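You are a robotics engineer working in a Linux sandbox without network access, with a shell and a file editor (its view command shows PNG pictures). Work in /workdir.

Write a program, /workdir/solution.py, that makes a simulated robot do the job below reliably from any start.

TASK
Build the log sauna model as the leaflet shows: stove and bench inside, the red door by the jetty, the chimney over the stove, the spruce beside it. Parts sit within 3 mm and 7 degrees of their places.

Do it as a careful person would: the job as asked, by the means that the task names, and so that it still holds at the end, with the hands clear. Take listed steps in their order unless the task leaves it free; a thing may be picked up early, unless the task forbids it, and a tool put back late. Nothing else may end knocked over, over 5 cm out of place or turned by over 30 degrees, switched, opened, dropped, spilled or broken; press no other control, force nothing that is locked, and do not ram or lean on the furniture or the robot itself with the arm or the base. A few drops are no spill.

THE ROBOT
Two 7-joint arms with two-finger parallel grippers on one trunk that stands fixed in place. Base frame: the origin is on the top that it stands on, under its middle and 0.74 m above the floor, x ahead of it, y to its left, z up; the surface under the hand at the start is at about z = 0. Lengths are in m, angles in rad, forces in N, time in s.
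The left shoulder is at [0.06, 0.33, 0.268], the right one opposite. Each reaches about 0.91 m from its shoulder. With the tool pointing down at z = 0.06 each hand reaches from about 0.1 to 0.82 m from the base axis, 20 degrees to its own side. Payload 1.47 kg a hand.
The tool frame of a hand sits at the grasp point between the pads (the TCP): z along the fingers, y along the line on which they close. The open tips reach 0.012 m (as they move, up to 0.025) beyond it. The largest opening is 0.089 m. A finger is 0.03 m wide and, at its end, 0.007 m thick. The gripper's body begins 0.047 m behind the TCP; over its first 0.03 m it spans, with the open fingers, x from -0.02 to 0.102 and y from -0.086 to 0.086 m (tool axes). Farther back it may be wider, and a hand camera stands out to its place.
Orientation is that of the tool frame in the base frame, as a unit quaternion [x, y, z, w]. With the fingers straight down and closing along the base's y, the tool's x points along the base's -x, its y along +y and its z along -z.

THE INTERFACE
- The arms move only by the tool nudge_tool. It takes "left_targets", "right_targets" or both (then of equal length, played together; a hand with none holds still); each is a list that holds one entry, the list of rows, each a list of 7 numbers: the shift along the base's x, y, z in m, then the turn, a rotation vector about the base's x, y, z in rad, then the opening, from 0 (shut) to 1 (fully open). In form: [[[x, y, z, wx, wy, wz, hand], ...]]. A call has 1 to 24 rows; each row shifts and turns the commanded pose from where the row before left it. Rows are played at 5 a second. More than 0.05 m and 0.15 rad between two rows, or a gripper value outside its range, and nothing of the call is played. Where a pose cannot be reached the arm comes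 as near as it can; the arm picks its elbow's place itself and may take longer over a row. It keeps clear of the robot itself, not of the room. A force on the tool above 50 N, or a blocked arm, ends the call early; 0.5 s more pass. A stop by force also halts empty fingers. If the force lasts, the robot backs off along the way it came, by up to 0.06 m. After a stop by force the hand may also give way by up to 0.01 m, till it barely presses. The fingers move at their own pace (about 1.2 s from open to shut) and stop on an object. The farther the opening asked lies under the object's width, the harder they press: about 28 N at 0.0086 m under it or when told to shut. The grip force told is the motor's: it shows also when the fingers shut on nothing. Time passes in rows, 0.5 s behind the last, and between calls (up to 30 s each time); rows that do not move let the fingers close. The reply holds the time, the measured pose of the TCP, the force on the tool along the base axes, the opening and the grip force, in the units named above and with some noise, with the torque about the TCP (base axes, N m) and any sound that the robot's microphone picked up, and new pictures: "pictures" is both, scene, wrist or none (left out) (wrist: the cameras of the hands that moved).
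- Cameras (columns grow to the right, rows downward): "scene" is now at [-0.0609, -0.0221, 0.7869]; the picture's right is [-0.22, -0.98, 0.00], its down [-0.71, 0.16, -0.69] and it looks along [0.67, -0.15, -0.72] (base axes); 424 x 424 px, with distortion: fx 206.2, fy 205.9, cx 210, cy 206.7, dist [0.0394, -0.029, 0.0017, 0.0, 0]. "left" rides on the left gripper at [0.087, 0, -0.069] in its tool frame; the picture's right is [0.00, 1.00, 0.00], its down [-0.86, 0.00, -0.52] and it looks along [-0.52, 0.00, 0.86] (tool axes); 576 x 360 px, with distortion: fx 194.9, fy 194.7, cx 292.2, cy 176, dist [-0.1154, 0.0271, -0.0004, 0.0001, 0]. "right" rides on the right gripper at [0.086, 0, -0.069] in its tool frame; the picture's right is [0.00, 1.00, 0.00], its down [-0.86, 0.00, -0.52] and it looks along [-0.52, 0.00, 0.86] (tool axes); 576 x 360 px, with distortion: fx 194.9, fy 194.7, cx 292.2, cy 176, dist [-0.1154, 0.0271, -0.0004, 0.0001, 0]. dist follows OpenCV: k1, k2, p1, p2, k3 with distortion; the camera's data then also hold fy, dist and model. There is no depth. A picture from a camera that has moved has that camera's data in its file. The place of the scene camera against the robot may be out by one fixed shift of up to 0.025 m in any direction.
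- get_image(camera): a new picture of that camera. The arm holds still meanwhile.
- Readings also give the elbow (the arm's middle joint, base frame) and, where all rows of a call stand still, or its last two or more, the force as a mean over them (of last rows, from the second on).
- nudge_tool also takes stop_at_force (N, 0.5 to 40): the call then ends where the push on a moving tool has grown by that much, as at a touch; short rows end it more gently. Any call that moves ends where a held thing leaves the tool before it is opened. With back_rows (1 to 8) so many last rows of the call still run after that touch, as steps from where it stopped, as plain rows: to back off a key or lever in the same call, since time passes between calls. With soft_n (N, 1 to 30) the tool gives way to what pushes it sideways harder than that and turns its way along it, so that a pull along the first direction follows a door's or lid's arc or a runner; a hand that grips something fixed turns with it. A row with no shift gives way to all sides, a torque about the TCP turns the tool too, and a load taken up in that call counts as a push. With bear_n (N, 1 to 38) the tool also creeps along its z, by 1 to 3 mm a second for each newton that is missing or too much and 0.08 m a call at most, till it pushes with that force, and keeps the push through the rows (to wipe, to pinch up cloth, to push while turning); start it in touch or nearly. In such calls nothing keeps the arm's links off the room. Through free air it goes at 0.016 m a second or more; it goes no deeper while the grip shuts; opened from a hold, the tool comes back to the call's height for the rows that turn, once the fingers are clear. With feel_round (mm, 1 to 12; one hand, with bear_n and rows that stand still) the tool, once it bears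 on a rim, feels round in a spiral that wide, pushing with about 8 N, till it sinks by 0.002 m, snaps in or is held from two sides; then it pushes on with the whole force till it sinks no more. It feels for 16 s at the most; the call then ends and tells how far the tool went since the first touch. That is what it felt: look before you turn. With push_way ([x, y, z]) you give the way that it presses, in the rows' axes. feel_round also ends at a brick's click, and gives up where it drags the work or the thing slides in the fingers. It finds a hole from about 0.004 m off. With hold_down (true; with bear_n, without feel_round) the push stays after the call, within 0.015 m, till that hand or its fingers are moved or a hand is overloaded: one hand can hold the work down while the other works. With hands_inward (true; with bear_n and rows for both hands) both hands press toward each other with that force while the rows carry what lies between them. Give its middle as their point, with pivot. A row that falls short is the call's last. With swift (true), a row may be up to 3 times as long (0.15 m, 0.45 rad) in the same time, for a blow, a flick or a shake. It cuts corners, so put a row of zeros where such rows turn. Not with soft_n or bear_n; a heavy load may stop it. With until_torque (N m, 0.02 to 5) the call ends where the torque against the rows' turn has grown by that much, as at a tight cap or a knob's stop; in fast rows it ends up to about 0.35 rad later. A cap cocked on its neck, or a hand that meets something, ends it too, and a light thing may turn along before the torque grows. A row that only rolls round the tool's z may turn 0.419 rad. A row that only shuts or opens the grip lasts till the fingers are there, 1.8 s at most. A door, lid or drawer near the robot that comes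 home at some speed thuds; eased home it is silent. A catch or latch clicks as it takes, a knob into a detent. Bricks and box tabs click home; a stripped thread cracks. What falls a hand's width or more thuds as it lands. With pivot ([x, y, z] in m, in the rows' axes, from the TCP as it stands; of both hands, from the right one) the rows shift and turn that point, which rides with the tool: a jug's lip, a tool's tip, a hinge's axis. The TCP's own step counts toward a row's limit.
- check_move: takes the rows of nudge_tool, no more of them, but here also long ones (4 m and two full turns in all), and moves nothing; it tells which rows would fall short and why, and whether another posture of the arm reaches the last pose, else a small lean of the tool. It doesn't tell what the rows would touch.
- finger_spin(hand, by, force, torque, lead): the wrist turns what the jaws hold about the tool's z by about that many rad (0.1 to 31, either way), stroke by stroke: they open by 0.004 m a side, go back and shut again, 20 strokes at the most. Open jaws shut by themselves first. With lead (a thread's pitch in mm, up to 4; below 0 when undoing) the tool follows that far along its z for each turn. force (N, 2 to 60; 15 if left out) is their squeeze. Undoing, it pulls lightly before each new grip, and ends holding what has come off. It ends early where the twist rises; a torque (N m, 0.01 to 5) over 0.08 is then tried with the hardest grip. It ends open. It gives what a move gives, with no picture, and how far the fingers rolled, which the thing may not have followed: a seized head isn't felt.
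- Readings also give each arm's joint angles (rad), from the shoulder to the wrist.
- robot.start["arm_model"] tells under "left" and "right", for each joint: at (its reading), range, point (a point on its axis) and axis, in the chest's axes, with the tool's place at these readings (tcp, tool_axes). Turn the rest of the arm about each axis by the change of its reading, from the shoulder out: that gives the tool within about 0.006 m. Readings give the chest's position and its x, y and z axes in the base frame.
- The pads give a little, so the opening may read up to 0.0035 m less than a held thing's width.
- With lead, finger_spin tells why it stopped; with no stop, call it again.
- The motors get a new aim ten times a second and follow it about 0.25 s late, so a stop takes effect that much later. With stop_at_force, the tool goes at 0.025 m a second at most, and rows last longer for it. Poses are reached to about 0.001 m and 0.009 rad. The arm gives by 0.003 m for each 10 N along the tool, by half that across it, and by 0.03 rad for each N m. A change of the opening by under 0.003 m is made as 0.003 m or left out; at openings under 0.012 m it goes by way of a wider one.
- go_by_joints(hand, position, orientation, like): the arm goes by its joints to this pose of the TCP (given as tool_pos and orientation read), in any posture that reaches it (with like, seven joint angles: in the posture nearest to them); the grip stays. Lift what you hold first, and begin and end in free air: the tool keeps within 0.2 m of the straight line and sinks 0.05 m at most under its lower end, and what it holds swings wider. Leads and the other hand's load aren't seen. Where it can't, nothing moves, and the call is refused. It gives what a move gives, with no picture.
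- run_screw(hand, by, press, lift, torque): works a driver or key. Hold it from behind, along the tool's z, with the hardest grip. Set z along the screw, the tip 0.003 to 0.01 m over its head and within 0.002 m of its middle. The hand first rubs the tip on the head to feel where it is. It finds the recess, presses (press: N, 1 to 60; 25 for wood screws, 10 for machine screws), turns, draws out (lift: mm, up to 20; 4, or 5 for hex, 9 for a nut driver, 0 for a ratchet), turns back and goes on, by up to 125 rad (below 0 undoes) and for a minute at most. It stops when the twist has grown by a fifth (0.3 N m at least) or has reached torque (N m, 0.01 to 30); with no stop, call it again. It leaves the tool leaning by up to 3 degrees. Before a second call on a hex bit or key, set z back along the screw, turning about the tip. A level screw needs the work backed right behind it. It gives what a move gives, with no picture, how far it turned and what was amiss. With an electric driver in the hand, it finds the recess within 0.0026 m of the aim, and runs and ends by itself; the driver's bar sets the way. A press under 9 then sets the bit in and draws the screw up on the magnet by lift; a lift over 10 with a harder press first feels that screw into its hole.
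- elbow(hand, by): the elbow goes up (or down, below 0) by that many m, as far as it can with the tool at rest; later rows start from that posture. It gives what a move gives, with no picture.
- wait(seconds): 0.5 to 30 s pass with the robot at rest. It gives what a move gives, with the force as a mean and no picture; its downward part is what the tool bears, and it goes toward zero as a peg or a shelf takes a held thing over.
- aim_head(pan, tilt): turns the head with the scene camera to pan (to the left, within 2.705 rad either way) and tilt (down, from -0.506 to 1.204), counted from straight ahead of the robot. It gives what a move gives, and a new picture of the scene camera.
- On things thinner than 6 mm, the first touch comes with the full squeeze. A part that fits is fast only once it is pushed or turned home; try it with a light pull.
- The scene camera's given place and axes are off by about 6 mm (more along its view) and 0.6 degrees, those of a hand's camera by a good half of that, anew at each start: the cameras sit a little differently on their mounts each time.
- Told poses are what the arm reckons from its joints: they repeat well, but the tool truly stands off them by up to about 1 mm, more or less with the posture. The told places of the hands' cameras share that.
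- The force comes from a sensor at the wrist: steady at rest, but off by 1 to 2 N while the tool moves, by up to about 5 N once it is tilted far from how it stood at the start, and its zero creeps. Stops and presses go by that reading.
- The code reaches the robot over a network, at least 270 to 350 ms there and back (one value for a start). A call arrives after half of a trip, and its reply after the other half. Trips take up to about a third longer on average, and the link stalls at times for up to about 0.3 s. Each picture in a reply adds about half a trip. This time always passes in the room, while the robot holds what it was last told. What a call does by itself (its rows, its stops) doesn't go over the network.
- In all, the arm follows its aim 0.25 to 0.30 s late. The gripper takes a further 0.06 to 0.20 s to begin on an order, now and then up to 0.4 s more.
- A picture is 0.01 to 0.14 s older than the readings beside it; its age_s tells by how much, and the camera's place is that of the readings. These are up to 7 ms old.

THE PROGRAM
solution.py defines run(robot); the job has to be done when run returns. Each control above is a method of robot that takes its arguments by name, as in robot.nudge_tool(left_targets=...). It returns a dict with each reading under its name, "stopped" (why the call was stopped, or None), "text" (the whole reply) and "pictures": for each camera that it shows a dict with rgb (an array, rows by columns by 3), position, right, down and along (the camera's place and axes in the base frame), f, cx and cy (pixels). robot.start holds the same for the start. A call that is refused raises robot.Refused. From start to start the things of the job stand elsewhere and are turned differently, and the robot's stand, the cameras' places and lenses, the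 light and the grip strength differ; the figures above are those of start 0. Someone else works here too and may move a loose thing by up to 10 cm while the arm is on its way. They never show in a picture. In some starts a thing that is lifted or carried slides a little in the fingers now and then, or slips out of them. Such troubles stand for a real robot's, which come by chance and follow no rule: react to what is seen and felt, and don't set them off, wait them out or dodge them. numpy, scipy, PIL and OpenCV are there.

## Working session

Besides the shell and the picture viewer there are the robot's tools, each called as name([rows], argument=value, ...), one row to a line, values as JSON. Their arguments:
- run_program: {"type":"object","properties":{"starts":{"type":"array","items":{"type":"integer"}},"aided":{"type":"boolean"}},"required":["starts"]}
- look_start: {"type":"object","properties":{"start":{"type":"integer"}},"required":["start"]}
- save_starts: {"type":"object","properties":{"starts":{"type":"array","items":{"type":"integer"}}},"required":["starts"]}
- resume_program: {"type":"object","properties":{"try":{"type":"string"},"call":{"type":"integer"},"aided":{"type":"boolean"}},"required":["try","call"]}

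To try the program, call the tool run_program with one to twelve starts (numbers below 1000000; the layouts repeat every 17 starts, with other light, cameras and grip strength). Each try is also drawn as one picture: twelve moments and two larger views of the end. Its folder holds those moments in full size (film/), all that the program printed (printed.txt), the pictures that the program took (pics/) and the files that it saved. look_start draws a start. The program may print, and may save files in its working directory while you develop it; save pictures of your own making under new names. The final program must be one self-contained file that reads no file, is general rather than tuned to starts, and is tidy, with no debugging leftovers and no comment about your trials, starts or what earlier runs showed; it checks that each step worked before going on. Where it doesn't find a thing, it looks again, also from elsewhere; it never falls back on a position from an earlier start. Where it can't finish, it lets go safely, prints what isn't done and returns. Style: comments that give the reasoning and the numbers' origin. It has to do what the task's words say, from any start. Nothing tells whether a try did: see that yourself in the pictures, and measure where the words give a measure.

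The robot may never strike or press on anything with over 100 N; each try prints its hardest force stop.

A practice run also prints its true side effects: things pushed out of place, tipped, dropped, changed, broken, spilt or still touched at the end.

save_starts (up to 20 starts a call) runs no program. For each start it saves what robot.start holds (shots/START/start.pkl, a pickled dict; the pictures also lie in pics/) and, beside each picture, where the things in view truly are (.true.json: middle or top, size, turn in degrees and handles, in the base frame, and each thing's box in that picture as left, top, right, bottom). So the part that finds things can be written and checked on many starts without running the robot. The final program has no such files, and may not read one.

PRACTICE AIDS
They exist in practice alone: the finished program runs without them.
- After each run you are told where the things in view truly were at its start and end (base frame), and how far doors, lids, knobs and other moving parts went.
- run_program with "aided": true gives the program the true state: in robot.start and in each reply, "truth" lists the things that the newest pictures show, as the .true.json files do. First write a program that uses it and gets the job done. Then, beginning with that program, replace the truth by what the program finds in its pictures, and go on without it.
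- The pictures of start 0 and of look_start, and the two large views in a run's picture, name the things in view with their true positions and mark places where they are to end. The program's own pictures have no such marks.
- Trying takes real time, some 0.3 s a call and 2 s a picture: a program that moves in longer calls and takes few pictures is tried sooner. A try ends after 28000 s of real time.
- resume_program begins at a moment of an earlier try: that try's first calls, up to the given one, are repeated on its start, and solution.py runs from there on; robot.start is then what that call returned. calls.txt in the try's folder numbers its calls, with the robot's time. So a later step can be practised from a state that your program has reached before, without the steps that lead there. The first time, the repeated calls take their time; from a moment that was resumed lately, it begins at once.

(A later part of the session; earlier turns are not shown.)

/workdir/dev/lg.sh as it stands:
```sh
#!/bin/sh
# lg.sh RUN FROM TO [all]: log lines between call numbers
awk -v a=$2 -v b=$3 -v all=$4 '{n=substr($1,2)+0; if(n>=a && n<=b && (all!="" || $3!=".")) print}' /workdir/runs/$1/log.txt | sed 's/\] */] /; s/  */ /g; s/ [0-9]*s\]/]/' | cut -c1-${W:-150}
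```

```bash
cd /workdir && cat src/80_job.py
```

```text
# ---------------------------------------------------------------------------
# Building
# ---------------------------------------------------------------------------

SOCKETED = (STOVE, BENCH, SPRUCE, CHIMNEY)      # on a socket's rim these stop 8 mm high
SURE_EDGES = 0.55       # true poses have about 0.9 of their edges borne out in close pictures
MOST_MOVES = 16         # for one step, with all that may go wrong in it
MOST_SEARCHES = 4       # of the whole table, for a part that stays lost


def squared_up(place, grip):
    """A part's pose in the tool once the jaws have shut: they centre it and turn it to lie flat on them."""
    turned = turn_onto(place[:3, :3] @ grip.tool[:3, 1], Y) @ place[:3, :3]
    pinched = apply(place, grip.tool[:3, 3]) * [1, 0, 1]
    return pose(pinched - turned @ grip.tool[:3, 3], turned)


def present_grip(arm):
    return Grips(tool=inverse(arm.load.pose)[None], width=np.array([arm.load.width]))


def see_foot(spruce, view):
    """Turn a held spruce about its trunk so that its foot matches the picture; the round crown tells nothing of that."""
    angles, crown = np.arange(-44, 45, 2) * DEG, Thing(SPRUCE_CROWN, spruce.pose, held=True)
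    feet = [Thing(SPRUCE_FOOT, spruce.pose @ pose(rotation=turn(z=angle)), held=True) for angle in angles]
    agreed = np.array([refine({foot: doubt(0.3, 0.3, 0.1, 0.1)}, [view], [crown], reaches=(1.5, 1.5))[foot] for foot in feet])
    # A square looks alike each quarter turn, so the peak's middle is found on a circle of four times the angle.
    weights = np.maximum(agreed - 0.8 * agreed.max(), 0)
    peak = weights @ np.exp(4j * angles)
    print("   foot", round(agreed.max(), 2), round(np.median(agreed), 2), round(abs(peak) / (weights.sum() + 1e-9), 2), round(np.angle(peak) / 4 / DEG, 1))  # DEBUG
    if agreed.max() > max(0.55, np.median(agreed) + 0.2) and abs(peak) > 0.9 * weights.sum():
        spruce.pose = spruce.pose @ pose(rotation=turn(z=np.angle(peak) / 4))


def see_load(arm, view):
    """Find how the part sits in the fingers by now. Between flat pads it can only slide along them,
    which it does the way that is or was downward, and turn about the line of closing."""
    part, doubts = arm.load, np.array([0.7 * MM, 0.3 * MM, 0.7 * MM, 0.5 * DEG, 0.7 * DEG, 0.5 * DEG])
    before, down = part.pose, unit(-arm.pose[2, :3] * [1, 0, 1])
    ways = [down] + [part.down] * bool(down @ part.down < 0.95)
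    slides = MM * np.vstack([0 * X, 2.5 * X, -2.5 * X] + [np.outer((-2.5, 2.5, 5, 7.5, 10), way) for way in ways])
    # A fit that differs from the last one has to be clearly better.
    agreed = best_fit(part, shifted(before, slides), doubts, [view], handicaps=0.04 * slides.any(1) + 3 * length(slides))
    if agreed < max(0.6, 0.75 * part.kind.clarity):
        angles, shifts = (grid.ravel() for grid in np.meshgrid(np.array([0, -3, 3, -6, 6, -10, 10, -15, 15]) * DEG, (0, -2, 2)))
        pinch = pose((fingertip(arm.opening) - 8 * MM) * Z)
        starts = pinch @ pose(np.outer(shifts * MM, X), turn(y=angles)) @ inverse(pinch) @ part.pose
        agreed = best_fit(part, starts, doubts * 1.5, [view], handicaps=0.05 * (shifts != 0) + 0.08 * (angles != 0))
    part.down = down
    if part.kind is SPRUCE:
        see_foot(part, view)
        agreed = best_fit(part, [part.pose], doubts, [view])
    print("   load", round(agreed, 2), (twist_between(before, part.pose) * 1000).round(1), round(arm.opening * 1000, 1))  # DEBUG
    if agreed < SURE_EDGES * part.kind.clarity:
        part.astray = True
        raise Trouble(f"the {part.kind.name} sits in the fingers in no way that can be made out")


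class Builder(Workshop):
    way_back = None         # while the leaflet stands aside: the poses that lead back to its place
    lost = 0                # searches in a row that have not found the part that comes next

    def hover(self, arm, tool):
        """Go to a pose over this one, with the hand and its load 20 mm above all that stands near."""
        room = self.relief().headroom(apply(tool, arm.outline()), 8)
        self.go(arm, shifted(tool, max(HOVER, 0.02 - room) * UP))

    def reach_for(self, arm, part, tool):
        """Hover over a loose part with the tool (in the part's frame), and see that it is still there."""
        arm.open_to(FULL_OPENING)
        self.hover(arm, part.pose @ tool)
        view = arm.look()
        # What has twice been made out from three sides counts for more than one poor picture.
        if not self.confirm(part, [view]) and part.examined < 2:
            self.examine(part, [view])
            raise Trouble(f"the {part.kind.name} did not show where it had been seen")

    def shut_on(self, arm, grip):
        """Shut the jaws and tell whether they hold what they should. The pads give by up to 3.5 mm."""
        arm.open_to(0)
        return -4 * MM < arm.opening - grip.width < 2 * MM

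    def hold(self, arm, part, place, grip):
        """Note that the arm now holds the part, which was in that pose."""
        part.pose, part.held = squared_up(inverse(arm.pose) @ place, grip), True
        part.width, part.down, part.astray, arm.load = grip.width, unit(-arm.pose[2, :3] * [1, 0, 1]), False, part

    def take(self, move):
        arm, part, grip, kind = move.arm, move.part, move.grip, move.part.kind
        part.pose = part.pose @ move.frame
        self.reach_for(arm, part, grip.tool)
        (cost,), (play,) = room_for_hand(kind, grip[None], part.pose, self.relief(part))
        if part.kind is not kind or np.isinf(cost):
            raise Trouble(f"seen closely, the {kind.name} needs another plan")
        arm.open_to(grip.width + 2 * play)
        if arm.approach(part.pose @ grip.tool, (0.03, 0.015)) > 2 * MM or not self.shut_on(arm, grip):
            arm.open_to(grip.width + 2 * play)
            arm.rise(HOVER)
            self.examine(part)
            raise Trouble(f"the fingers did not get hold of the {kind.name}")
        self.loose.remove(part)
        self.hold(arm, part, part.pose, grip)
        arm.rise(HOVER)
        see_load(arm, arm.look())

    def drag(self, move):
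        """Press on a part with the shut fingers, whose pads hold better than the table does, and slide it."""
        arm, part, tool, way = move.arm, move.part, move.drag.tool, move.drag.way
        self.reach_for(arm, part, tool)
        arm.open_to(0)
        start = part.pose @ tool
        short = arm.approach(start, (0.03, 0.012), beyond=4 * MM)
        if abs(short) < 3 * MM:
            tools = np.array([start, *way[1:] @ tool])
            # 2.5 mm deeper than the first touch makes about 5 N.
            tools[:, 2, 3] = arm.pose[2, 3] - 2.5 * MM
            arm.slide(*tools, step=5 * MM, touch=15)
            part.pose = shifted(arm.pose @ inverse(tool), (2.5 * MM - short) * UP)
        arm.rise(HOVER)
        self.examine(part)

    def hand_over(self, giver, handover):
        part, taker, grip = giver.load, handover.arm, handover.grip
        self.go(giver, handover.place @ inverse(part.pose))
        see_load(giver, giver.look())
        if room_between_hands(present_grip(giver)[0], grip) < 2 * MM:
            raise Trouble(f"the {part.kind.name} has slid too far in the fingers to be handed over")
        offered = Thing(part.kind, giver.pose @ part.pose)
        hand = Thing(Kind("hand", hand_shape(giver.opening)), giver.pose)
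        taker.open_to(grip.width + 2 * HANDOVER_PLAY)
        taker.travel(offered.pose @ grip.tool @ pose(-0.1 * Z), Relief(self.things + [offered, hand], floor=-0.02))
        try:
            taker.slide(offered.pose @ grip.tool @ pose(-0.05 * Z), step=0.01, touch=4)
            # The two arms reckon their places a millimetre or two apart, so the taker looks for itself.
            agreed = refine({offered: doubt(2, 2, 0.5, 0.5)}, [taker.look()], [hand])[offered]
            print("   offered", round(agreed, 2), (twist_between(giver.pose @ part.pose, offered.pose) * 1000).round(1))  # DEBUG
            tool = offered.pose @ grip.tool
            if (agreed < SURE_EDGES * part.kind.clarity or taker.approach(tool, (0.03, 0.015), -tool[:3, 2]) > 2 * MM
                    or not self.shut_on(taker, grip)):
                raise Trouble(f"the {taker.side} hand did not get hold of the {part.kind.name}")
            giver.load = None
            self.hold(taker, part, offered.pose, grip)
        finally:
            leaver, stayer = (giver, taker) if taker.load else (taker, giver)
            if leaver.asked_opening == 0:
                leaver.open_to(leaver.opening + 2 * HANDOVER_PLAY)
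            leaver.slide(leaver.pose @ pose(-0.05 * Z), leaver.pose @ pose(-0.11 * Z), step=0.01)
            leaver.park(Relief(self.things + [Thing(Kind("hand", hand_shape(stayer.opening)), stayer.pose), offered],
                               floor=-0.02))

    def slide_leaflet(self, way):
        """Take the leaflet by its left edge and slide it over the table through these poses."""
        arm, way = self.left, np.array([self.leaflet.pose, *way])
        cost, tool, posture = leaflet_grip(way, self.relief(self.leaflet), arm)
        if np.isinf(cost):
            raise Trouble("the leaflet cannot be got hold of")
        arm.open_to(0.05)
        self.go(arm, way[0] @ tool @ LEAFLET_OFF, posture)
        try:
            if not arm.slide(way[0] @ tool, step=0.01, touch=4):
                arm.open_to(0)
                arm.slide(*way[1:] @ tool, step=0.01, touch=15)
                x, y, _ = (arm.pose @ inverse(tool))[:3, 3]
                self.leaflet.pose = pose([x, y, 0], way[-1, :3, :3])
        finally:
            arm.open_to(0.05)
            arm.slide(arm.pose @ LEAFLET_OFF, step=0.01)
        self.find_leaflet()

    def set_leaflet_aside(self):
        self.find_leaflet()
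        way = way_aside(self.leaflet)
        self.way_back = way[-2::-1]
        self.slide_leaflet(way[1:])

    def put_leaflet_back(self):
        self.find_leaflet()
        self.slide_leaflet(self.way_back)
        distance, angle = gap(self.leaflet.pose, self.way_back[-1])
        print("   leaflet back", round(distance * 1000), round(angle / DEG, 1))  # DEBUG
        if distance < 0.02 and angle < 5 * DEG:
            self.way_back = None

    def see_plinth(self, views):
        """Fit the plinth to close pictures; if it has been moved, look for it."""
        plinth = Thing(PLINTH, self.plinth.pose)
        others = self.fixtures + self.built + self.loose + [arm.load for arm in self.arms if arm.load]
        starts = shifted(plinth.pose, np.array([(0, 0, 0)] + [(*p, 0) for p in circle(3 * MM, 8)]))
        agreed = best_fit(plinth, starts, doubt(1.5, 0.001, 0.01, 0.5), views, others, handicaps=[0] + [0.03] * 8)
        if agreed < 0.7:
            pushed = Thing(PLINTH, plinth.pose)
            refine({pushed: doubt(5, 0.001, 0.01, 2)}, views, others, reaches=(10, 8, 6, 4, 3))
            agreed = best_fit(plinth, [plinth.pose, pushed.pose], doubt(1.5, 0.001, 0.01, 0.5), views, others, [0, 0.05])
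        print("   plinth", round(agreed, 2), (twist_between(self.plinth.pose, plinth.pose) * 1000).round(1))  # DEBUG
        if agreed < SURE_EDGES:
            self.find_plinth()
            raise Trouble("the plinth was not where it had been seen")
        self.move_plinth(plinth.pose)

    def put(self, arm, place, final):
        """Lower the load into its seat on the plinth (final), or onto a spot from which it will be taken again."""
        part, seat = arm.load, inverse(self.plinth.pose) @ place
        self.hover(arm, place @ inverse(part.pose))
        # Chamfers lead a part in from about 1.4 mm off. If it stops on a rim, the next tries go round the aim.
        # The spruce's foot also jams if it is turned by over 2 degrees.
        aims, shorts = [(0, 0, 0)] + [(x, y, 0) for x, y in circle(1.3 * MM, 4)], []
        aims += [(0, 0, yaw * DEG) for yaw in (4, -4, 8, -8) if part.kind is SPRUCE]
        for x, y, yaw in aims if final else aims[:1]:
            view = arm.look()
            see_load(arm, view)
            if final:
                self.see_plinth([view])
                place = self.plinth.pose @ seat
            relief, tool = self.relief(), twisted(place, [x, y, 0, 0, 0, yaw]) @ inverse(part.pose)
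            (cost,), (play,) = room_for_hand(part.kind, present_grip(arm), place, relief, LAST_PLAYS)
            if np.isinf(cost + posture_costs(arm.chain, tool[None], relief)[0]):
                raise Trouble(f"there is no room for the hand as it holds the {part.kind.name} now")
            short = arm.approach(tool, (0.035, 0.02, 0.016), beyond=(1.5 if final else 6) * MM)
            print("   short", round(short * 1000, 1), (twist_between(tool, arm.pose) * 1000).round(1), arm.force)  # DEBUG
            if short < -4.5 * MM:
                x, y, _ = apply(place, part.shape.middle) / MM
                self.unseen.append(obstacle(box(x - 40, x + 40, y - 40, y + 40, 0, 25, "white")))
                arm.rise(HOVER)
                raise Trouble(f"there is nothing under the {part.kind.name} where it was to be set down")
            # A log that rides on a chamfer stops 2 mm high or more, and not twice at one height.
            sure = short < 1.8 * MM or part.kind in SOCKETED or not final or np.isclose(shorts, short, atol=0.4 * MM).any()
            if sure and short < 4 * MM:
                return self.let_go(arm, play)
            shorts.append(short)
            arm.rise(HOVER - short if short < 0.03 else 0.015)
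        part.astray = not final
        raise Trouble(f"the {part.kind.name} does not go down into its place")

    def let_go(self, arm, play):
        """Leave the load where it is, and see that it has stayed there."""
        part, arm.load = arm.load, None
        part.pose, part.held, part.examined = arm.pose @ part.pose, False, 0
        self.loose.append(part)
        arm.open_to(part.width + 2 * play)
        arm.rise(HOVER)
        arm.open_to(FULL_OPENING)
        view = arm.look()
        before = part.pose  # DEBUG
        agreed = best_fit(part, [part.pose, *self.seats_near(part)], doubt(1.5, 0.5, 1, 2), [view], self.things)
        print("   let go", round(agreed, 2), (twist_between(before, part.pose) * 1000).round(1))  # DEBUG
        part.support = agreed
        if agreed < 0.7 * part.kind.clarity:
            self.examine(part, [view])

    def unload(self, arm, goal=None):
        """Go on with a part that a trouble has left in the hand: to the goal if that can be, else to a free spot."""
        part, relief = arm.load, self.relief()
        if arm.empty:
            arm.load = None
            self.find_near(part.kind, arm.pose[:3, 3] * [1, 1, 0])
            self.take_stock()
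            return self.inspect()
        places = resting_poses(part.kind, relief, [arm])
        costs = REGRIP_COST + 3 * (places[:, 2, 2] < 0.9)
        if goal is not None and not part.astray:
            places = np.concatenate([places, goal @ part.kind.symmetries])
            costs = np.r_[costs, np.zeros(len(part.kind.symmetries))]
        totals = costs + access_costs(part.kind, present_grip(arm), places, relief, [arm]).ravel()
        if np.isfinite(totals.min()) and not part.astray:
            return self.put(arm, places[totals.argmin()], costs[totals.argmin()] == 0)
        # With no telling how it hangs, it is lowered till it touches.
        spot = apply(places[0], part.shape.middle)
        self.go(arm, hand_pose([*spot[:2], 0.05 + part.shape.radius], 0))
        arm.approach(hand_pose([*spot[:2], 0.02], 0), ())
        self.let_go(arm, 0.015)

    def seated(self, part, step):
        """Whether the part is in that step's place, well within the task's 3 mm and 7 degrees."""
        kind, seat = STEPS[step]
        middle = pose(kind.shape.middle)
        distances, angles = gap(part.pose @ kind.symmetries @ middle, self.plinth.pose @ seat @ middle)
        return part.kind is kind and ((distances < 2.5 * MM) & (angles < 4 * DEG)).any()

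    def steps_left(self):
        """The steps still to do, after counting as built the loose parts that are seen in their places."""
        for step, part in itertools.product(self.steps_open(), self.loose):
            if step in self.steps_open() and self.seated(part, step):
                part.step, part.seat = step, inverse(self.plinth.pose) @ part.pose
                self.loose.remove(part)
                self.built.append(part)
        return self.steps_open()

    def inspect(self):
        """See that the parts put in last are still in their places; those that are not count as loose."""
        views = []
        for _ in range(2):
            views.append(self.look_at(self.plinth.middle + 0.05 * UP, 0.14, views))
        self.see_plinth(views)
        # Parts further down are locked in by these, or hidden under the roof.
        under_roof = max((part.step for part in self.built if part.kind is ROOF), default=0)
        for part in [part for part in self.built[-3:] if part.step >= under_roof]:
            agreed = best_fit(part, [part.pose], doubt(1.5, 0.5, 1, 2), views, self.things)
            print("   inspect", part.kind.name, round(agreed, 2), (twist_between(self.plinth.pose @ part.seat, part.pose) * 1000).round(1))  # DEBUG
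            if agreed < SURE_EDGES * part.kind.clarity or not self.seated(part, part.step):
                self.built.remove(part)
                self.loose.append(part)
                self.examine(part)

    def helped_by_leaflet(self, planner, cost):
        """Whether the planner does much better than this cost with the leaflet set aside."""
        if cost < LEAFLET_COST + 4 or not self.leaflet or self.way_back is not None:
            return False
        way = way_aside(self.leaflet)
        if np.isinf(leaflet_grip(way, self.relief(self.leaflet), self.left)[0]):
            return False
        self.leaflet.pose = way[-1]
        cost_aside = planner().cost
        self.leaflet.pose = way[0]
        return cost_aside + LEAFLET_COST < cost

    def advance(self, step):
        """Make the next move toward that step's end."""
        kind, seat = STEPS[step]
        for arm in self.arms:
            if arm.load:
                return self.unload(arm, self.plinth.pose @ seat if self.troubles % 2 and arm.load.kind is kind else None)
        if not self.surveyed:
            self.survey()
        if not self.stock_taken:
            self.take_stock()
        parts = [part for part in self.loose if part.kind is kind]
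        if not parts:
            self.lost += 1
            self.stock_taken, self.surveyed = False, self.lost != 2
            raise Trouble(f"no {kind.name} is to be seen")
        self.lost = 0
        # One that has come to lie on the plinth is in the way, and goes first.
        parts = [part for part in parts if part.lies_on(self.plinth)] or parts
        whim = 0.5 * max(self.troubles - 1, 0)
        for planner in (lambda: plan(parts, self.plinth.pose @ seat, self.relief, self.arms, whim),
                        lambda: plan_drag(parts[0], self.relief(parts[0]), self.arms)):
            move = planner()
            if self.helped_by_leaflet(planner, move.cost):
                return self.set_leaflet_aside()
            if np.isfinite(move.cost):
                return self.carry_out(move)
        self.examine(parts[0])
        raise Trouble(f"the hands cannot get at the {kind.name}")

    def carry_out(self, move):
        arms = [move.arm] + ([move.handover.arm] if move.handover else [])
        if not all(arm.calibrated for arm in arms):
            return self.calibrate(min(arms, key=lambda arm: arm.calibrated))
        if move.drag:
            return self.drag(move)
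        self.take(move)
        if move.handover:
            self.hand_over(move.arm, move.handover)
        self.put(arms[-1], move.place, move.final)

    def build(self):
        """Take the steps in their order, and tell which are left undone."""
        moves, troubles, inspected = [0] * (len(STEPS) + 1), [0] * (len(STEPS) + 1), False
        while self.steps_left() or not inspected:
            step = min(self.steps_left(), default=len(STEPS))
            if moves[step] == MOST_MOVES or self.lost == MOST_SEARCHES:
                break
            moves[step] += 1
            self.troubles, inspected = troubles[step], False
            try:
                if step < len(STEPS):
                    self.advance(step)
                elif self.way_back is not None:
                    self.put_leaflet_back()
                else:
                    self.inspect()
                    inspected = True
            except Exception as trouble:    # a sum that fails on odd pictures is met like any other trouble
                print(f"Trying again, since {trouble}.")
                troubles[step] += 1
                # So much trouble means that things are not where they are thought to be.
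                self.surveyed &= troubles[step] % 5 > 0
        return self.steps_left()

    def withdraw(self):
        """Set down whatever is still held, put the leaflet back and take the hands clear."""
        for self.troubles in range(5):
            try:
                for arm in self.arms:
                    if arm.load:
                        self.unload(arm)
                if self.way_back is not None and self.troubles < 2:
                    self.put_leaflet_back()
                for arm in self.arms:
                    arm.park(self.relief())
                return
            except Exception as trouble:
                print(f"Trying again, since {trouble}.")


def run(robot):
    builder = Builder(robot)
    undone = builder.build()
    builder.withdraw()
    print("Not in place: " + ", ".join(KIT[step].name for step in undone) if undone else "The sauna is built.")
```

```bash
cd /workdir && W=230 dev/lg.sh 020_start46 427 435 all; W=230 dev/lg.sh 020_start46 616 626 all; cat src/60_arm.py
```

```text
[427] . r travel/go t1064 [ 690.4 -682.7 110. ] o88.7 [-0.3 -0.2 0.3] 
[428] . r play/slide t1066 [ 690. -685.3 75.4] o88.7 [ 0. -0.4 0.2] 
[429] . r play/look t1068 [ 690.1 -685.3 75.6] o88.7 [-0.2 -0.5 0.2] 
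[429] confirm True short log [690, -689, 7] yaw 90 tilt 90 s0.70 [-0.6 0.3 0.2 1.4 -0.6 -3.7] 0
[430] . r play/open_to t1070 [ 690.3 -684.9 75.3] o33.3 [-0.2 -0.2 0. ] 
[431] . r play/slide t1072 [ 690.4 -684.8 60.5] o33.3 [-0.2 -0.2 -0.1] 
[432] . r play/slide t1074 [ 691. -684. 45.1] o33.3 [-0.2 -0.6 0. ] 
[433] . r play/slide t1077 [ 690.5 -684.9 36.8] o33.3 [-0.6 0. 0.9] stopped in row 7 (right hand): the force on the tool changed by as much as was asked; the commanded pose now l 
[434] . r play/slide t1079 [ 690.3 -685. 81.8] o33.3 [-0.1 -0.2 -0.1] 
[434] examine short log [690, -689, 7] yaw 90 tilt 90 s0.70
[435] . r play/open_to t1081 [ 690.3 -685. 81.5] o88.7 [-0.1 -0.2 0. ] 
[435] way r [-0.35 1. -0.18 1.01 -0.09 1.02 -1.98] [-0.4 1.01 -0.26 0.87 0.23 1.28 -0.22]
[616] . r travel/go t1587 [ 713.3 -666.2 135.5] o88.7 [-0.2 -0.2 0.3] 
[617] . r play/slide t1590 [ 713.5 -666.3 75.1] o88.7 [-0.3 0. 0.1] 
[618] . r play/look t1591 [ 713.5 -666.3 75.4] o88.7 [-0.4 0. 0. ] 
[618] confirm True short log [713, -672, 7] yaw 91 tilt 90 s0.84 [-0.1 0.2 0. -0.5 -0. 1.6] 0
[619] . r play/open_to t1594 [ 713.4 -666.3 75. ] o34.0 [0. 0. 0.4] 
[620] . r play/slide t1596 [ 714.3 -667.3 60.5] o34.0 [0. 0. 0.2] 
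[621] . r play/slide t1597 [ 714.7 -667.5 45.7] o34.0 [-0.1 -0.2 0.1] 
[622] . r play/slide t1600 [ 713.5 -666.4 29.7] o34.0 [-0.1 -0.2 0.1] 
[623] . r play/open_to t1602 [ 713.5 -666.5 29.8] o19.7 [-0.1 -0.2 0. ] 
[624] . r play/slide t1604 [ 713.7 -666.2 75. ] o19.7 [-0.2 0. -0.2] 
[625] . r play/look t1605 [ 713.8 -666.3 75. ] o19.7 [-0.2 0. -0.2] 
[625] load 0.95 [ 0.2 0. 0.3 0.6 -3.1 1.5] 19.7
[625] way r [-0.32 1.1 -0.19 0.84 -0.08 1.1 1.19] [0.26 0.37 0. 1.53 0.79 1.48 1.65]
[626] . r play/slide t1608 [ 714.1 -666.6 135.2] o19.7 [ 0. -0.1 -0.2] 
# ---------------------------------------------------------------------------
# Moving an arm
# ---------------------------------------------------------------------------

TRAVEL_HEIGHT = 0.085   # above the tallest loose part, wherever someone may have put it

# For either arm: the hand high up and far out to its own side, and the shoulder's bulge away from the leaflet.
PARKED = np.array([[0.0, -0.05, -1.0, 1.77, 0.0, 1.44, 0.0]])


class Arm:
    def __init__(self, robot, side):
        self.robot, self.side = robot, side
        self.chain = Chain(robot.start, side)
        self.camera = Camera(robot.start["pictures"][side])
        self.offset = np.zeros(6)       # from the told tool pose to the one that the last picture implies
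        self.asked_opening = FULL_OPENING
        self.load = None                # the Thing in the fingers; its pose is then in the tool's frame
        self.parked = self.calibrated = False
        self.read(robot.start)

    def read(self, reply):
        self.told = pose(reply[self.side + "_tool_pos"],
                         Rotation.from_quat(reply[self.side + "_orientation"]).as_matrix())
        self.joints = np.array(reply[self.side + "_joint angles"])
        self.opening = reply[self.side + "_opening"]
        self.force = np.array(reply[self.side + "_force"])

    @property
    def pose(self):
        return twisted(self.told, self.offset)

    @property
    def reluctance(self):
        """The cost of waking this arm: the other one has to be parked for it."""
        return 1.5 * self.parked + 1.5 * (not self.calibrated)

    @property
    def empty(self):
        """Whether fingers that are told to shut have met each other. No part is thinner than 8 mm."""
        return self.opening < 3 * MM

    def call(self, control, **arguments):
        try:
            reply = getattr(self.robot, control)(**arguments)
        except self.robot.Refused as refusal:
            raise Refusal(f"the robot refused a move: {refusal}") from refusal
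        self.read(reply)
        if "blocked" in (reply["stopped"] or ""):
            self.chain.refused = np.vstack([self.chain.refused, self.joints])
            self.chain.margin += 5 * MM * ("near the" not in reply["stopped"])
            raise Trouble(reply["stopped"])
        if self.load and self.empty:
            raise Trouble(f"the {self.load.kind.name} has slipped out of the fingers")
        return reply

    def play(self, twists, **options):
        rows = [[*map(float, twist), min(1.0, self.asked_opening / FULL_OPENING)] for twist in twists]
        return self.call("nudge_tool", **{self.side + "_targets": [rows]}, **options)

    def slide(self, *goals, step=0.025, touch=None):
        """Go in straight lines. With touch (N) stop where the tool meets something, and tell if it did."""
        rows = []
        for twist in twist_between(np.array([self.pose, *goals[:-1]]), np.array(goals)):
            count = int(max(length(twist[:3]) / step, length(twist[3:]) / 0.1)) + 1
            rows += [twist / count] * count
        # A last row at rest lets the arm catch up with its aim before it is read.
        rows.append(np.zeros(6))
        for first in range(0, len(rows), 24):
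            stopped = self.play(rows[first:first + 24], **({"stop_at_force": touch} if touch else {}))["stopped"]
            if stopped and not touch:
                raise Trouble(stopped)
            if stopped:
                return True
        return False

    def rise(self, height):
        self.slide(shifted(self.pose, height * UP), step=0.01 if height < 0.06 else 0.025)

    def approach(self, goal, stops, way=UP, beyond=0.0):
        """Come to the goal (or so far beyond it) from that way, till a light touch. The course is set right at each
        of the stops, since the arm misses by up to a millimetre. Tell how far short of the goal the tool ends."""
        for distance in (*stops, -beyond):
            # A stop takes effect 0.25 s late, and each mm more presses with 2 N: so the last stretch goes slowly.
            if self.slide(shifted(goal, distance * way), step=(5 if distance > 0 else 2.5) * MM, touch=4):
                break
        return (self.pose - goal)[:3, 3] @ way

    def open_to(self, opening):
        opening = float(np.clip(opening, 0, FULL_OPENING))
        if opening != self.asked_opening:
            self.asked_opening = opening
            self.play([np.zeros(6)])

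    def open_for_looking(self):
        if not self.load:
            self.open_to(FULL_OPENING)

    def look(self):
        picture = self.play([np.zeros(6)], pictures="wrist")["pictures"][self.side]
        view = View(self.camera, picture, self.opening)
        self.offset = twist_between(self.told, view.tool)
        return view

    def outline(self):
        """Points on the hand and on what it holds, in the tool's frame."""
        points = np.vstack(hand_points(self.opening))
        return np.vstack([points, apply(self.load.pose, self.load.shape.skin(8 * MM))]) if self.load else points

    def way_to(self, goal, relief, like=None):
        """The lowest clear way by the joints, as its two ends and its postures. The ends may lie above
        the tool and the goal. All round 20 mm are kept, since the robot's own path differs a little."""
        (planned,), (reached,) = self.chain.solve(goal[None], like)
        start_room, goal_room = relief.arm_headroom(self.chain, np.array([self.joints, planned]))
        for level in np.arange(TRAVEL_HEIGHT + 0.025, 0.45, 0.025) if reached and goal_room > -5 * MM else ():
            ends = np.array([self.pose, goal])
            ends[:, 2, 3] = np.maximum(ends[:, 2, 3], level)
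            joints, reaches = self.chain.solve(ends, [self.joints, planned])
            way = np.linspace(*joints, 40)
            hand = apply(self.chain.forward(way)[0], self.outline())
            if (reaches[1] and relief.arm_headroom(self.chain, way).min() > min(start_room, 0) - 5 * MM
                    and relief.headroom(hand, 20).min() > 20 * MM and hand[..., 2].min() > TRAVEL_HEIGHT):
                return ends, way
        raise Trouble("there is no clear way for the arm")

    def legs(self, way):
        """Postures that cut a way into legs on which the tool goes and turns nearly evenly. Where the direct
        way swings wide or tilts a load to and fro, go_by_joints would pick a way of its own."""
        tools, first = self.chain.forward(way)[0], 0
        while first < len(way) - 1:
            for last in range(len(way) - 1, first, -1):
                even = twisted(tools[first], np.linspace(0, twist_between(tools[first], tools[last]), last - first + 1))
                distances, angles = gap(even, tools[first:last + 1])
                if distances.max() < 0.09 and (angles.max() < 0.08 or not self.load):
                    break
            yield way[last], tools[last]
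            first = last

    def travel(self, goal, relief, like=None):
        """Rise, go by the joints and come down."""
        (above_start, above_goal), way = self.way_to(goal, relief, like)
        self.parked = False
        if above_start[2, 3] > self.pose[2, 3]:
            self.rise(above_start[2, 3] - self.pose[2, 3])
        for joints, tool in self.legs(way):
            try:
                stopped = self.call("go_by_joints", hand=self.side, position=tool[:3, 3].tolist(), like=joints.tolist(),
                                    orientation=Rotation.from_matrix(tool[:3, :3]).as_quat().tolist())["stopped"]
            except Refusal:
                print("   refused leg", self.joints.round(2), joints.round(2))  # DEBUG
                # Rows do as well for one short leg, but over long ways they let the elbow drift.
                stopped = self.slide(tool, step=0.04)
                if np.abs(self.joints - joints).max() > 0.6:
                    self.chain.refused = np.vstack([self.chain.refused, way[-1]])
                    raise
            if stopped:
                raise Trouble(stopped)
        if above_goal[2, 3] > goal[2, 3] and self.slide(goal, step=0.01, touch=8):
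            raise Trouble("the hand met something on its way down")

    def park(self, relief):
        if not self.parked:
            self.travel(self.chain.forward(PARKED)[0][0], relief, PARKED)
            self.parked = True
```

```bash
cd /workdir && cat src/55_plan.py
```

```text
# ---------------------------------------------------------------------------
# Grips, and chains of them that take a part from where it lies to its place
# ---------------------------------------------------------------------------

# Ways to come at a part or to leave it: the play of each jaw and the room outside it (mm), and a cost.
JAW_PLAYS = ((7, 4, 0.0), (4, 3, 0.6), (2.5, 2, 1.5), (1.5, 1, 4.0))
# A plan that is under way is not given up for the last millimetre: the hand stops at a touch.
LAST_PLAYS = (*JAW_PLAYS, (1.5, 0, 8.0))
HANDOVER_PLAY = 6 * MM
LEAFLET_OFF = pose(-0.07 * Z)       # from the grip on the leaflet to where the hand is clear of it
HOVER = 0.045           # the hand stops this far above a grip or a place, to look
# Costs count a slant of 40 degrees as 1. On that scale:
REGRIP_COST, HANDOVER_COST, LEAFLET_COST = 6.0, 12.0, 8.0


class Grips(SimpleNamespace):
    """A table of grips on a part: the tool's pose in the part's frame, the width between the jaws,
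    a cost, and a number shared by the grips that come from one direction to one stretch of the part."""

    def __getitem__(self, chosen):
        return Grips(**{name: column[chosen] for name, column in vars(self).items()})

    def best_by_direction(self, costs, count):
        order = np.lexsort((costs, self.direction))
        rank = np.arange(len(order)) - np.searchsorted(self.direction[order], self.direction[order])
        return order[(rank < count) & np.isfinite(costs[order])]


@functools.cache
def all_grips(kind):
    shape, rows = kind.shape, []
    steps = np.arange(-shape.radius, shape.radius, MM)
    for number, axis in enumerate(kind.grip_axes):
        start = -Z if abs(axis[2]) < 0.5 else X
        cells = shape.middle + np.reshape(steps[:, None, None] * start + steps[:, None] * np.cross(axis, start), (-1, 3))
        enter, leave = shape.crossings(cells, np.tile(axis, (len(cells), 1)))
        hit = enter < leave
        near, far = np.where(hit, enter, np.inf).min(1), np.where(hit, leave, -np.inf).max(1)
        cells, near, far = cells[hit.any(1)] - shape.middle, near[hit.any(1)], far[hit.any(1)]
        for step in range(24):
            way = turn(*axis * step * 15 * DEG) @ start
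            side = np.cross(axis, way)
            x, z = cells @ side, cells @ way
            for aside in np.arange(-4, 5) * (10 * MM if np.ptp(x) > 0.06 else 5 * MM):
                lane, wider_lane = np.abs(x - aside) < 16 * MM, np.abs(x - aside) < 18 * MM
                for tip in (z[lane].min() + np.array([6, 9, 12, 16, 21, 28, 36, 45]) * MM if lane.any() else ()):
                    between, about = lane & (z < tip), wider_lane & (z < tip + 2 * MM)
                    low, high = near[between].min(), far[between].max()
                    # The jaws must meet faces or ridges. On a slope they would squeeze the part out.
                    if max(low - near[about].min(), far[about].max() - high) > 0.4 * MM or tip > z[lane].max() + 3 * MM:
                        continue
                    touched = between & (z > tip - 38 * MM) & (near < low + 0.6 * MM) & (far > high - 0.6 * MM)
                    if touched.sum() < 12 or high - low > 0.06:
                        continue
                    lever = length(cells[touched].mean(0) * [1, 1, 0.5])
                    cost = 30 / np.sqrt(touched.sum() + 20) + (lever / 0.03) ** 2 + abs(aside) / 0.05
                    tcp = shape.middle + aside * side + (low + high) / 2 * axis + (tip - fingertip(high - low)) * way
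                    stretch = 1 + np.sign(aside) * (abs(aside) > 0.025)
                    rows += [(pose(tcp, np.transpose([flip * side, flip * axis, way])), high - low, cost,
                              int(150 * number + 6 * step + 2 * stretch + (flip > 0))) for flip in (1, -1)]
    return Grips(**dict(zip(("tool", "width", "cost", "direction"), map(np.array, zip(*rows)))))


@functools.lru_cache(maxsize=40)
def own_relief(kind, up):
    """The part alone, with this direction of it upward and its middle at the origin, and its pose there."""
    place = pose(rotation=turn_onto(up, UP)) @ pose(-kind.shape.middle)
    return Relief([Thing(kind, place)], around((0, 0), 0.14), floor=-1.0), place


def room_for_hand(kind, grips, place, relief, plays_to_try=JAW_PLAYS):
    """For grips on a part in this pose: the cost of the widest play that the
    surroundings and the part itself leave the jaws (inf: none), and that play."""
    own, own_place = own_relief(kind, tuple(place[2, :3].round(2)))
    costs, plays = np.full(len(grips.tool), np.inf), np.zeros(len(grips.tool))
    tools, own_tools = ((T @ grips.tool).astype(np.float32) for T in (place, own_place))
    widths = np.round(grips.width / MM) * MM
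    # Slanted by more than 70 degrees, the hand's body meets the table before the fingers get anywhere.
    worth_trying = tools[:, 2, 2] < -np.cos(70 * DEG)
    for width in np.unique(widths[worth_trying]):
        for play, room, cost in plays_to_try:
            left = np.flatnonzero(worth_trying & (widths == width) & np.isinf(costs))
            opening = width + 2 * play * MM
            pads, rest = hand_points(opening)
            # The tips come forward as the jaws close.
            over_ground = 2 * MM + max(fingertip(width) - fingertip(opening), 0)
            for frames, ground, points, margin, least in (
                    (tools, relief, pads, room, over_ground), (own_tools, own, pads, int(play > 3), 0),
                    (tools, relief, rest, room + 3, 5 * MM), (own_tools, own, rest, 3, 2 * MM)):
                left = left[ground.headroom(apply(frames[left], points), margin) > (least if room else least / 3)]
            # A part that sits a little askew in the fingers swings the hand's body out by much more.
            cramped = relief.headroom(apply(tools[left], rest), 13) < 12 * MM
            costs[left], plays[left] = cost + 1.5 * cramped, play * MM
    return costs, plays


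def posture_costs(chain, tools, relief):
    """How awkward it is for an arm to come down onto these poses (inf: it cannot)."""
    costs = np.full(len(tools), np.inf)
    near = np.flatnonzero(length(apply(tools, [[0, 0, -0.22]])[:, 0] - chain.shoulder) < 0.78)
    if len(near):
        joints, reaches = chain.solve(tools[near])
        near, joints = near[reaches], joints[reaches]
    if len(near):
        above, reaches = chain.solve(shifted(tools[near], HOVER * UP), joints)
        clear = relief.arm_headroom(chain, joints)
        to_ends = np.minimum(joints - chain.low, chain.high - joints)
        slant = np.arccos(np.clip(-tools[near, 2, 2], -1, 1))
        cost = ((slant / (40 * DEG)) ** 2 + (np.maximum(1 - to_ends / 0.3, 0) ** 2).sum(1)
                + np.maximum(1 - clear / 0.02, 0) * 3 + np.maximum(np.abs(above - joints).max(1) - 0.25, 0) * 5)
        costs[near] = np.where(reaches & (clear > 0), cost + chain.distrust(joints), np.inf)
    return costs


def access_costs(kind, grips, places, relief, arms):
    """What it costs to take a part from each pose, or to leave it there: by pose, arm and grip."""
    costs = np.full((len(places), len(arms), len(grips.tool)), np.inf, np.float32)
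    room = np.array([room_for_hand(kind, grips, place, relief)[0] for place in places]).reshape(costs.shape[::2])
    where, which = np.nonzero(np.isfinite(room))
    for k, arm in enumerate(arms):
        for some in np.array_split(np.arange(len(where)), len(where) // 2000 + 1):
            i, j = where[some], which[some]
            costs[i, k, j] = room[i, j] + arm.reluctance + posture_costs(arm.chain, places[i] @ grips.tool[j], relief)
    return costs


def cheapest(costs):
    return np.unravel_index(costs.argmin(), costs.shape)


def resting_poses(kind, relief, arms):
    """Poses in which a part may be set down on the way: on roomy, flat spots within easy reach."""
    pitch = 4 * MM
    spots = np.dstack(np.meshgrid(np.arange(0.25, 0.85, pitch), np.arange(-1.0, 0.9, pitch)))
    ground = relief.under(spots, 2)
    flat = (cv2.dilate(ground, None) - cv2.erode(ground, None) < MM) & (np.abs(ground - TRAY_HEIGHT / 2) < 6 * MM)
    room = cv2.distanceTransform(flat.astype(np.uint8), cv2.DIST_L2, 5) * pitch
    # The arms are most agile about 0.52 m from their shoulders.
    strains = [np.abs(length(spots - arm.chain.shoulder[:2]) - 0.52) for arm in arms]
    poses = []
    for strain in strains + [np.max(strains, 0)]:
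        best = cheapest(np.where(room > 0.025, 0.3 * strain - np.minimum(room, 0.08), np.inf))
        room[length(spots - spots[best]) < 0.05] = 0
        for down in kind.downs:
            poses.extend(kind.resting(down, *spots[best], np.arange(12) * 30 * DEG, ground[best]))
    points = apply(np.array(poses), kind.shape.skin(8 * MM))
    level = relief.under(points, 7).max(1) - relief.under(points).min(1) < MM
    return np.array(poses)[level]


def room_between_hands(first, second):
    """How near two hands with these grips get to each other, as the one comes and the other goes."""
    room = np.inf
    for holder, mover in ((first, second), (second, first)):
        points = np.vstack(hand_points(mover.width + 2 * HANDOVER_PLAY))[::3]
        points = np.vstack([points - back * Z for back in (0, 0.015, 0.03)])
        room = min(room, hand_shape(holder.width).depths(apply(inverse(holder.tool) @ mover.tool, points)).min())
    return room


def meeting_pose(arms, grips, relief):
    """The part's pose in the air in which two arms hold it best with these grips, and its cost."""
    random = np.random.default_rng(0)
    places = pose(random.uniform([0.42, -0.15, 0.2], [0.6, 0.15, 0.3], (4000, 3)), Rotation.random(4000, 0).as_matrix())
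    tools = [places @ grip.tool for grip in grips]
    # Each hand comes from its own side and rather from above.
    inward = (tools[0] - tools[1])[:, :3, 2] @ unit(arms[1].chain.shoulder - arms[0].chain.shoulder)
    fit = (inward > 0.9) & (np.maximum(tools[0][:, 2, 2], tools[1][:, 2, 2]) < -0.2)
    costs = np.where(fit, 0, np.inf)
    for arm, tool, grip in zip(arms, tools, grips):
        for back in (0, 0.1):
            fit = np.isfinite(costs)
            stand = tool[fit] @ pose(-back * Z)
            room = relief.headroom(apply(stand, hand_points(grip.width)[1]), 20)
            costs[fit] += np.where(room > 0.03, posture_costs(arm.chain, stand, relief) / 2, np.inf)
    return places[costs.argmin()], costs.min()


class Move(SimpleNamespace):
    """The next move of a part: an arm takes it (in this frame, one of its symmetries) with a grip,
    perhaps hands it over, and sets it down in a pose, which is final or not. The cost is that of the whole way."""
    handover = drag = None


def plan_direct(part, grips, goals, to_goals, relief, arms):
    totals = access_costs(part.kind, grips, part.pose[None], relief, arms) + grips.cost + to_goals
    goal, arm, grip = best = cheapest(totals)
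    return Move(cost=totals[best], part=part, frame=np.eye(4), arm=arms[arm], grip=grips[grip],
                place=goals[goal], final=True)


def plan_detour(part, grips, goals, to_goals, relief, arms):
    """The best way with up to three stops, or with a handover, to turn the part over or to change arms."""
    kind = part.kind
    from_here = access_costs(kind, grips, part.pose @ kind.symmetries, relief, arms)
    chosen = np.unique(np.concatenate([grips.best_by_direction(grips.cost + costs, 2)
                                       for costs in (0, *from_here.min(0), *to_goals.min(0))]))
    grips, from_here = grips[chosen], from_here[..., chosen]
    rests = resting_poses(kind, relief, arms)
    places = np.concatenate([goals, rests])
    access = np.concatenate([to_goals[..., chosen], access_costs(kind, grips, rests, relief, arms)])
    # Backward from the goal: the cost of finishing from each pose, and from each grip.
    from_place = np.where(np.arange(len(places)) < len(goals), 0, np.inf)
    for _ in range(4):
        onward = access + from_place[:, None, None]
        from_place[len(goals):] = REGRIP_COST + (access + grips.cost + onward.min(0)).min((1, 2))[len(goals):]
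    taking, finishing = from_here.min(0) + grips.cost, onward.min(0)

    def move(cost, first, last):
        place = onward[:, last[0], last[1]].argmin()
        return Move(cost=cost, part=part, frame=kind.symmetries[from_here[:, first[0], first[1]].argmin()],
                    arm=arms[first[0]], grip=grips[first[1]], place=places[place], final=place < len(goals))

    best = move((taking + finishing).min(), *[cheapest(taking + finishing)] * 2)
    # The hands' bodies need the two grips to come from well apart.
    apart = grips.tool[:, :3, 2] @ grips.tool[:, :3, 2].T < np.cos(75 * DEG)
    for giver, taker in itertools.permutations(range(2)):
        totals = np.where(apart, HANDOVER_COST + taking[giver][:, None] + grips.cost + finishing[taker], np.inf)
        for first, second in zip(*np.unravel_index(np.argsort(totals, None)[:1500], totals.shape)):
            if totals[first, second] > best.cost - 1.5 or np.isinf(totals[first, second]):
                break
            room = room_between_hands(grips[first], grips[second])
            total = totals[first, second] + (max(0.015 - room, 0) / 0.005) ** 2
            if room > 4 * MM and total < best.cost - 1.5:
                meeting, cost = meeting_pose((arms[giver], arms[taker]), (grips[first], grips[second]), relief)
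                if total + cost / 2 < best.cost:
                    best = move(total + cost / 2, (giver, first), (taker, second))
                    best.handover = SimpleNamespace(arm=arms[taker], grip=grips[second], place=meeting)
    return best


def pressing_pose(part, places, relief, arms):
    """The cost, the arm and the tool's pose (in the part's frame) for a shut hand to press on
    the part's top, near its centre of weight, and to stay on it through these poses of the part."""
    alone, centre = Relief([part]), apply(part.pose, part.shape.balance)
    spots = centre + MM * np.array([(0, 0, 0)] + [(*p, 0) for r in (5, 9) for p in circle(r, 8)])
    spots[:, 2] = alone.under(spots)
    spots = spots[spots[:, 2] > spots[:, 2].max() - MM]
    spot, yaw, pitch = (grid.ravel() for grid in np.meshgrid(
        np.arange(len(spots)), np.arange(24) * 15 * DEG, np.arange(-6, 7) * 10 * DEG))
    # A slanted hand bears on an edge of its tips.
    tools = hand_pose(spots[spot], yaw, pitch) @ pose(np.outer(np.sign(pitch), 0.016 * X) - fingertip(0) * Z)
    tools, choices = inverse(part.pose) @ tools, []
    for arm in arms:
        costs = arm.reluctance + length((spots[spot] - centre)[:, :2]) / (5 * MM)
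        for place in places:
            left = np.flatnonzero(np.isfinite(costs))
            pads, rest = (apply(place @ tools[left], points) for points in hand_points(0))
            clear = (relief.headroom(pads, 3) > 2 * MM) & (relief.headroom(rest, 6) > 6 * MM)
            costs[left] += np.where(clear, posture_costs(arm.chain, place @ tools[left], relief), np.inf) / len(places)
        choices.append((costs.min(), arm, tools[costs.argmin()]))
    return min(choices, key=lambda choice: choice[0])


def plan_drag(part, relief, arms):
    """A way over level ground to where the jaws can get at a part that lies hemmed in or too far out."""
    kind, middle = part.kind, pose(part.middle)
    steps = np.stack(np.meshgrid(np.arange(-25, 26), np.arange(-25, 26), np.arange(-7, 8), indexing="ij"), -1)
    twists = np.zeros((steps[..., 0].size, 6))
    twists[:, [0, 1, 5]] = steps.reshape(-1, 3) * [8 * MM, 8 * MM, 9 * DEG]
    places = (twisted(middle, twists) @ inverse(middle) @ part.pose).reshape(*steps.shape[:3], 4, 4)
    # The part may brush past things: its outline is taken 3 mm smaller. Its middle has to stay borne.
    points = part.shape.skin(8 * MM)
    points = points - 3 * MM * np.sign(points - part.shape.middle) * (np.abs(points - part.shape.middle) > 3 * MM)
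    ground = relief.under(part.middle[None])[0]
    free = np.array([relief.under(apply(row, points)).max(-1) < ground + 5 * MM for row in places])
    free &= relief.under(apply(places, 0.7 * (points[::10] - part.shape.middle) + part.shape.middle)).min(-1) > ground - MM
    here = (steps == 0).all(-1)
    distance = np.where(here, 0, np.inf)
    for _ in range(45):
        distance = np.where(free | here, np.minimum(distance, minimum_filter(distance, 3) + 1), np.inf)
    cells = np.random.default_rng(0).permutation(np.argwhere(np.isfinite(distance)))[:150]
    grips = all_grips(kind)
    grips = grips[np.isfinite(room_for_hand(kind, grips, part.pose, Relief([], floor=ground))[0])]
    grips = grips[grips.best_by_direction(grips.cost, 3)]
    access = access_costs(kind, grips, places[tuple(cells.T)], relief, arms).min(1) + grips.cost
    # The place is to allow several good grips, not just one.
    costs = np.sort(access, 1)[:, :8].mean(1) + 0.15 * distance[tuple(cells.T)]
    for k in np.argsort(costs)[:min(np.isfinite(costs).sum(), 20)]:
        way = [cells[k]]
        while distance[tuple(way[0])]:
            before = np.argwhere((np.abs(steps - steps[tuple(way[0])]).max(-1) == 1) & (distance < distance[tuple(way[0])]))
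            way.insert(0, before[length(steps[tuple(before.T)]).argmin()])
        way = places[tuple(np.transpose(way))]
        cost, arm, tool = pressing_pose(part, way[np.linspace(0, len(way) - 1, 4).astype(int)], relief, arms)
        if np.isfinite(cost):
            return Move(cost=cost + costs[k], part=part, arm=arm, drag=SimpleNamespace(tool=tool, way=way))
    return Move(cost=np.inf)


def plan(parts, goal, relief_without, arms, whim=0.0):
    """The next move that brings one of these like parts to the goal at the least cost (inf: there is none).
    The grips' costs are changed at random by up to whim, so that a grip that has failed gives way to another."""
    kind = parts[0].kind
    goals, grips = goal @ kind.symmetries, all_grips(kind)[:]
    grips.cost = grips.cost + np.random.default_rng(int(10 * whim)).uniform(0, whim, 2000)[grips.direction]
    to_goals = access_costs(kind, grips, goals, relief_without(*parts), arms)
    best = Move(cost=np.inf)
    for planner, good_enough in ((plan_direct, 4.0), (plan_detour, 4.0 + REGRIP_COST)):
        for part in parts:
            if best.cost > good_enough + whim:
                best = min(best, planner(part, grips, goals, to_goals, relief_without(part), arms), key=lambda m: m.cost)
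    return best


def way_aside(leaflet):
    """Poses that take the leaflet out from under the right upper arm, which cannot sink past its top edge to
    reach far things. It is swung back about its left end, away from the parts, and pushed to the right."""
    end = apply(leaflet.pose, [0, 0.211, 0])
    swung = pose(end, turn(z=-10 * DEG)) @ pose([0, -0.211, 0])
    # Its left corner keeps just behind the line on which it stood, where no part can lie.
    along = turn(z=-3 * DEG) @ leaflet.pose[:3, 1]
    # With that corner at y = -0.525 it is clear of the right arm and still within the left arm's reach.
    return np.array([leaflet.pose, swung, shifted(swung, min(-0.525 - end[1], 0) * along)])


def leaflet_grip(way, relief, arm):
    """The cost, the tool's pose (in the leaflet's frame) and the first posture for holding its left edge through
    these poses. The hand lies about level, camera down, with its wrist bent away from the right shoulder."""
    up_slope, dip, swivel = (grid.ravel() for grid in np.meshgrid((0.14, 0.16, 0.18), (0, 0.15), (0.35, 0.7)))
    tools = LEAFLET_FACE @ pose(np.outer(up_slope, Z) + [-0.002, 0.211, 0], turn(x=dip) @ np.transpose([-Z, X, -Y]))
    joints = np.tile([0.9, 0.9, 0, 1.5, 2.3, 0.8, -0.3], (len(tools), 1))
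    joints[:, 2], costs, postures = swivel, 0, []
    for stands in (way[0] @ tools @ LEAFLET_OFF, *(way[:, None] @ tools), way[-1] @ tools @ LEAFLET_OFF):
        joints, reaches = arm.chain.solve(stands, joints)
        room = np.minimum(relief.headroom(apply(stands, np.vstack(hand_points(0.05))), 6), relief.arm_headroom(arm.chain, joints))
        # A wrist that stands straight cannot follow rows in all directions.
        cost = 0.3 / np.abs(joints[:, 5]) + 0.02 / room + arm.chain.distrust(joints)
        costs = costs + np.where(reaches & (room > 0), cost, np.inf)
        postures.append(joints)
    return costs.min(), tools[costs.argmin()], postures[0][[costs.argmin()]]
```

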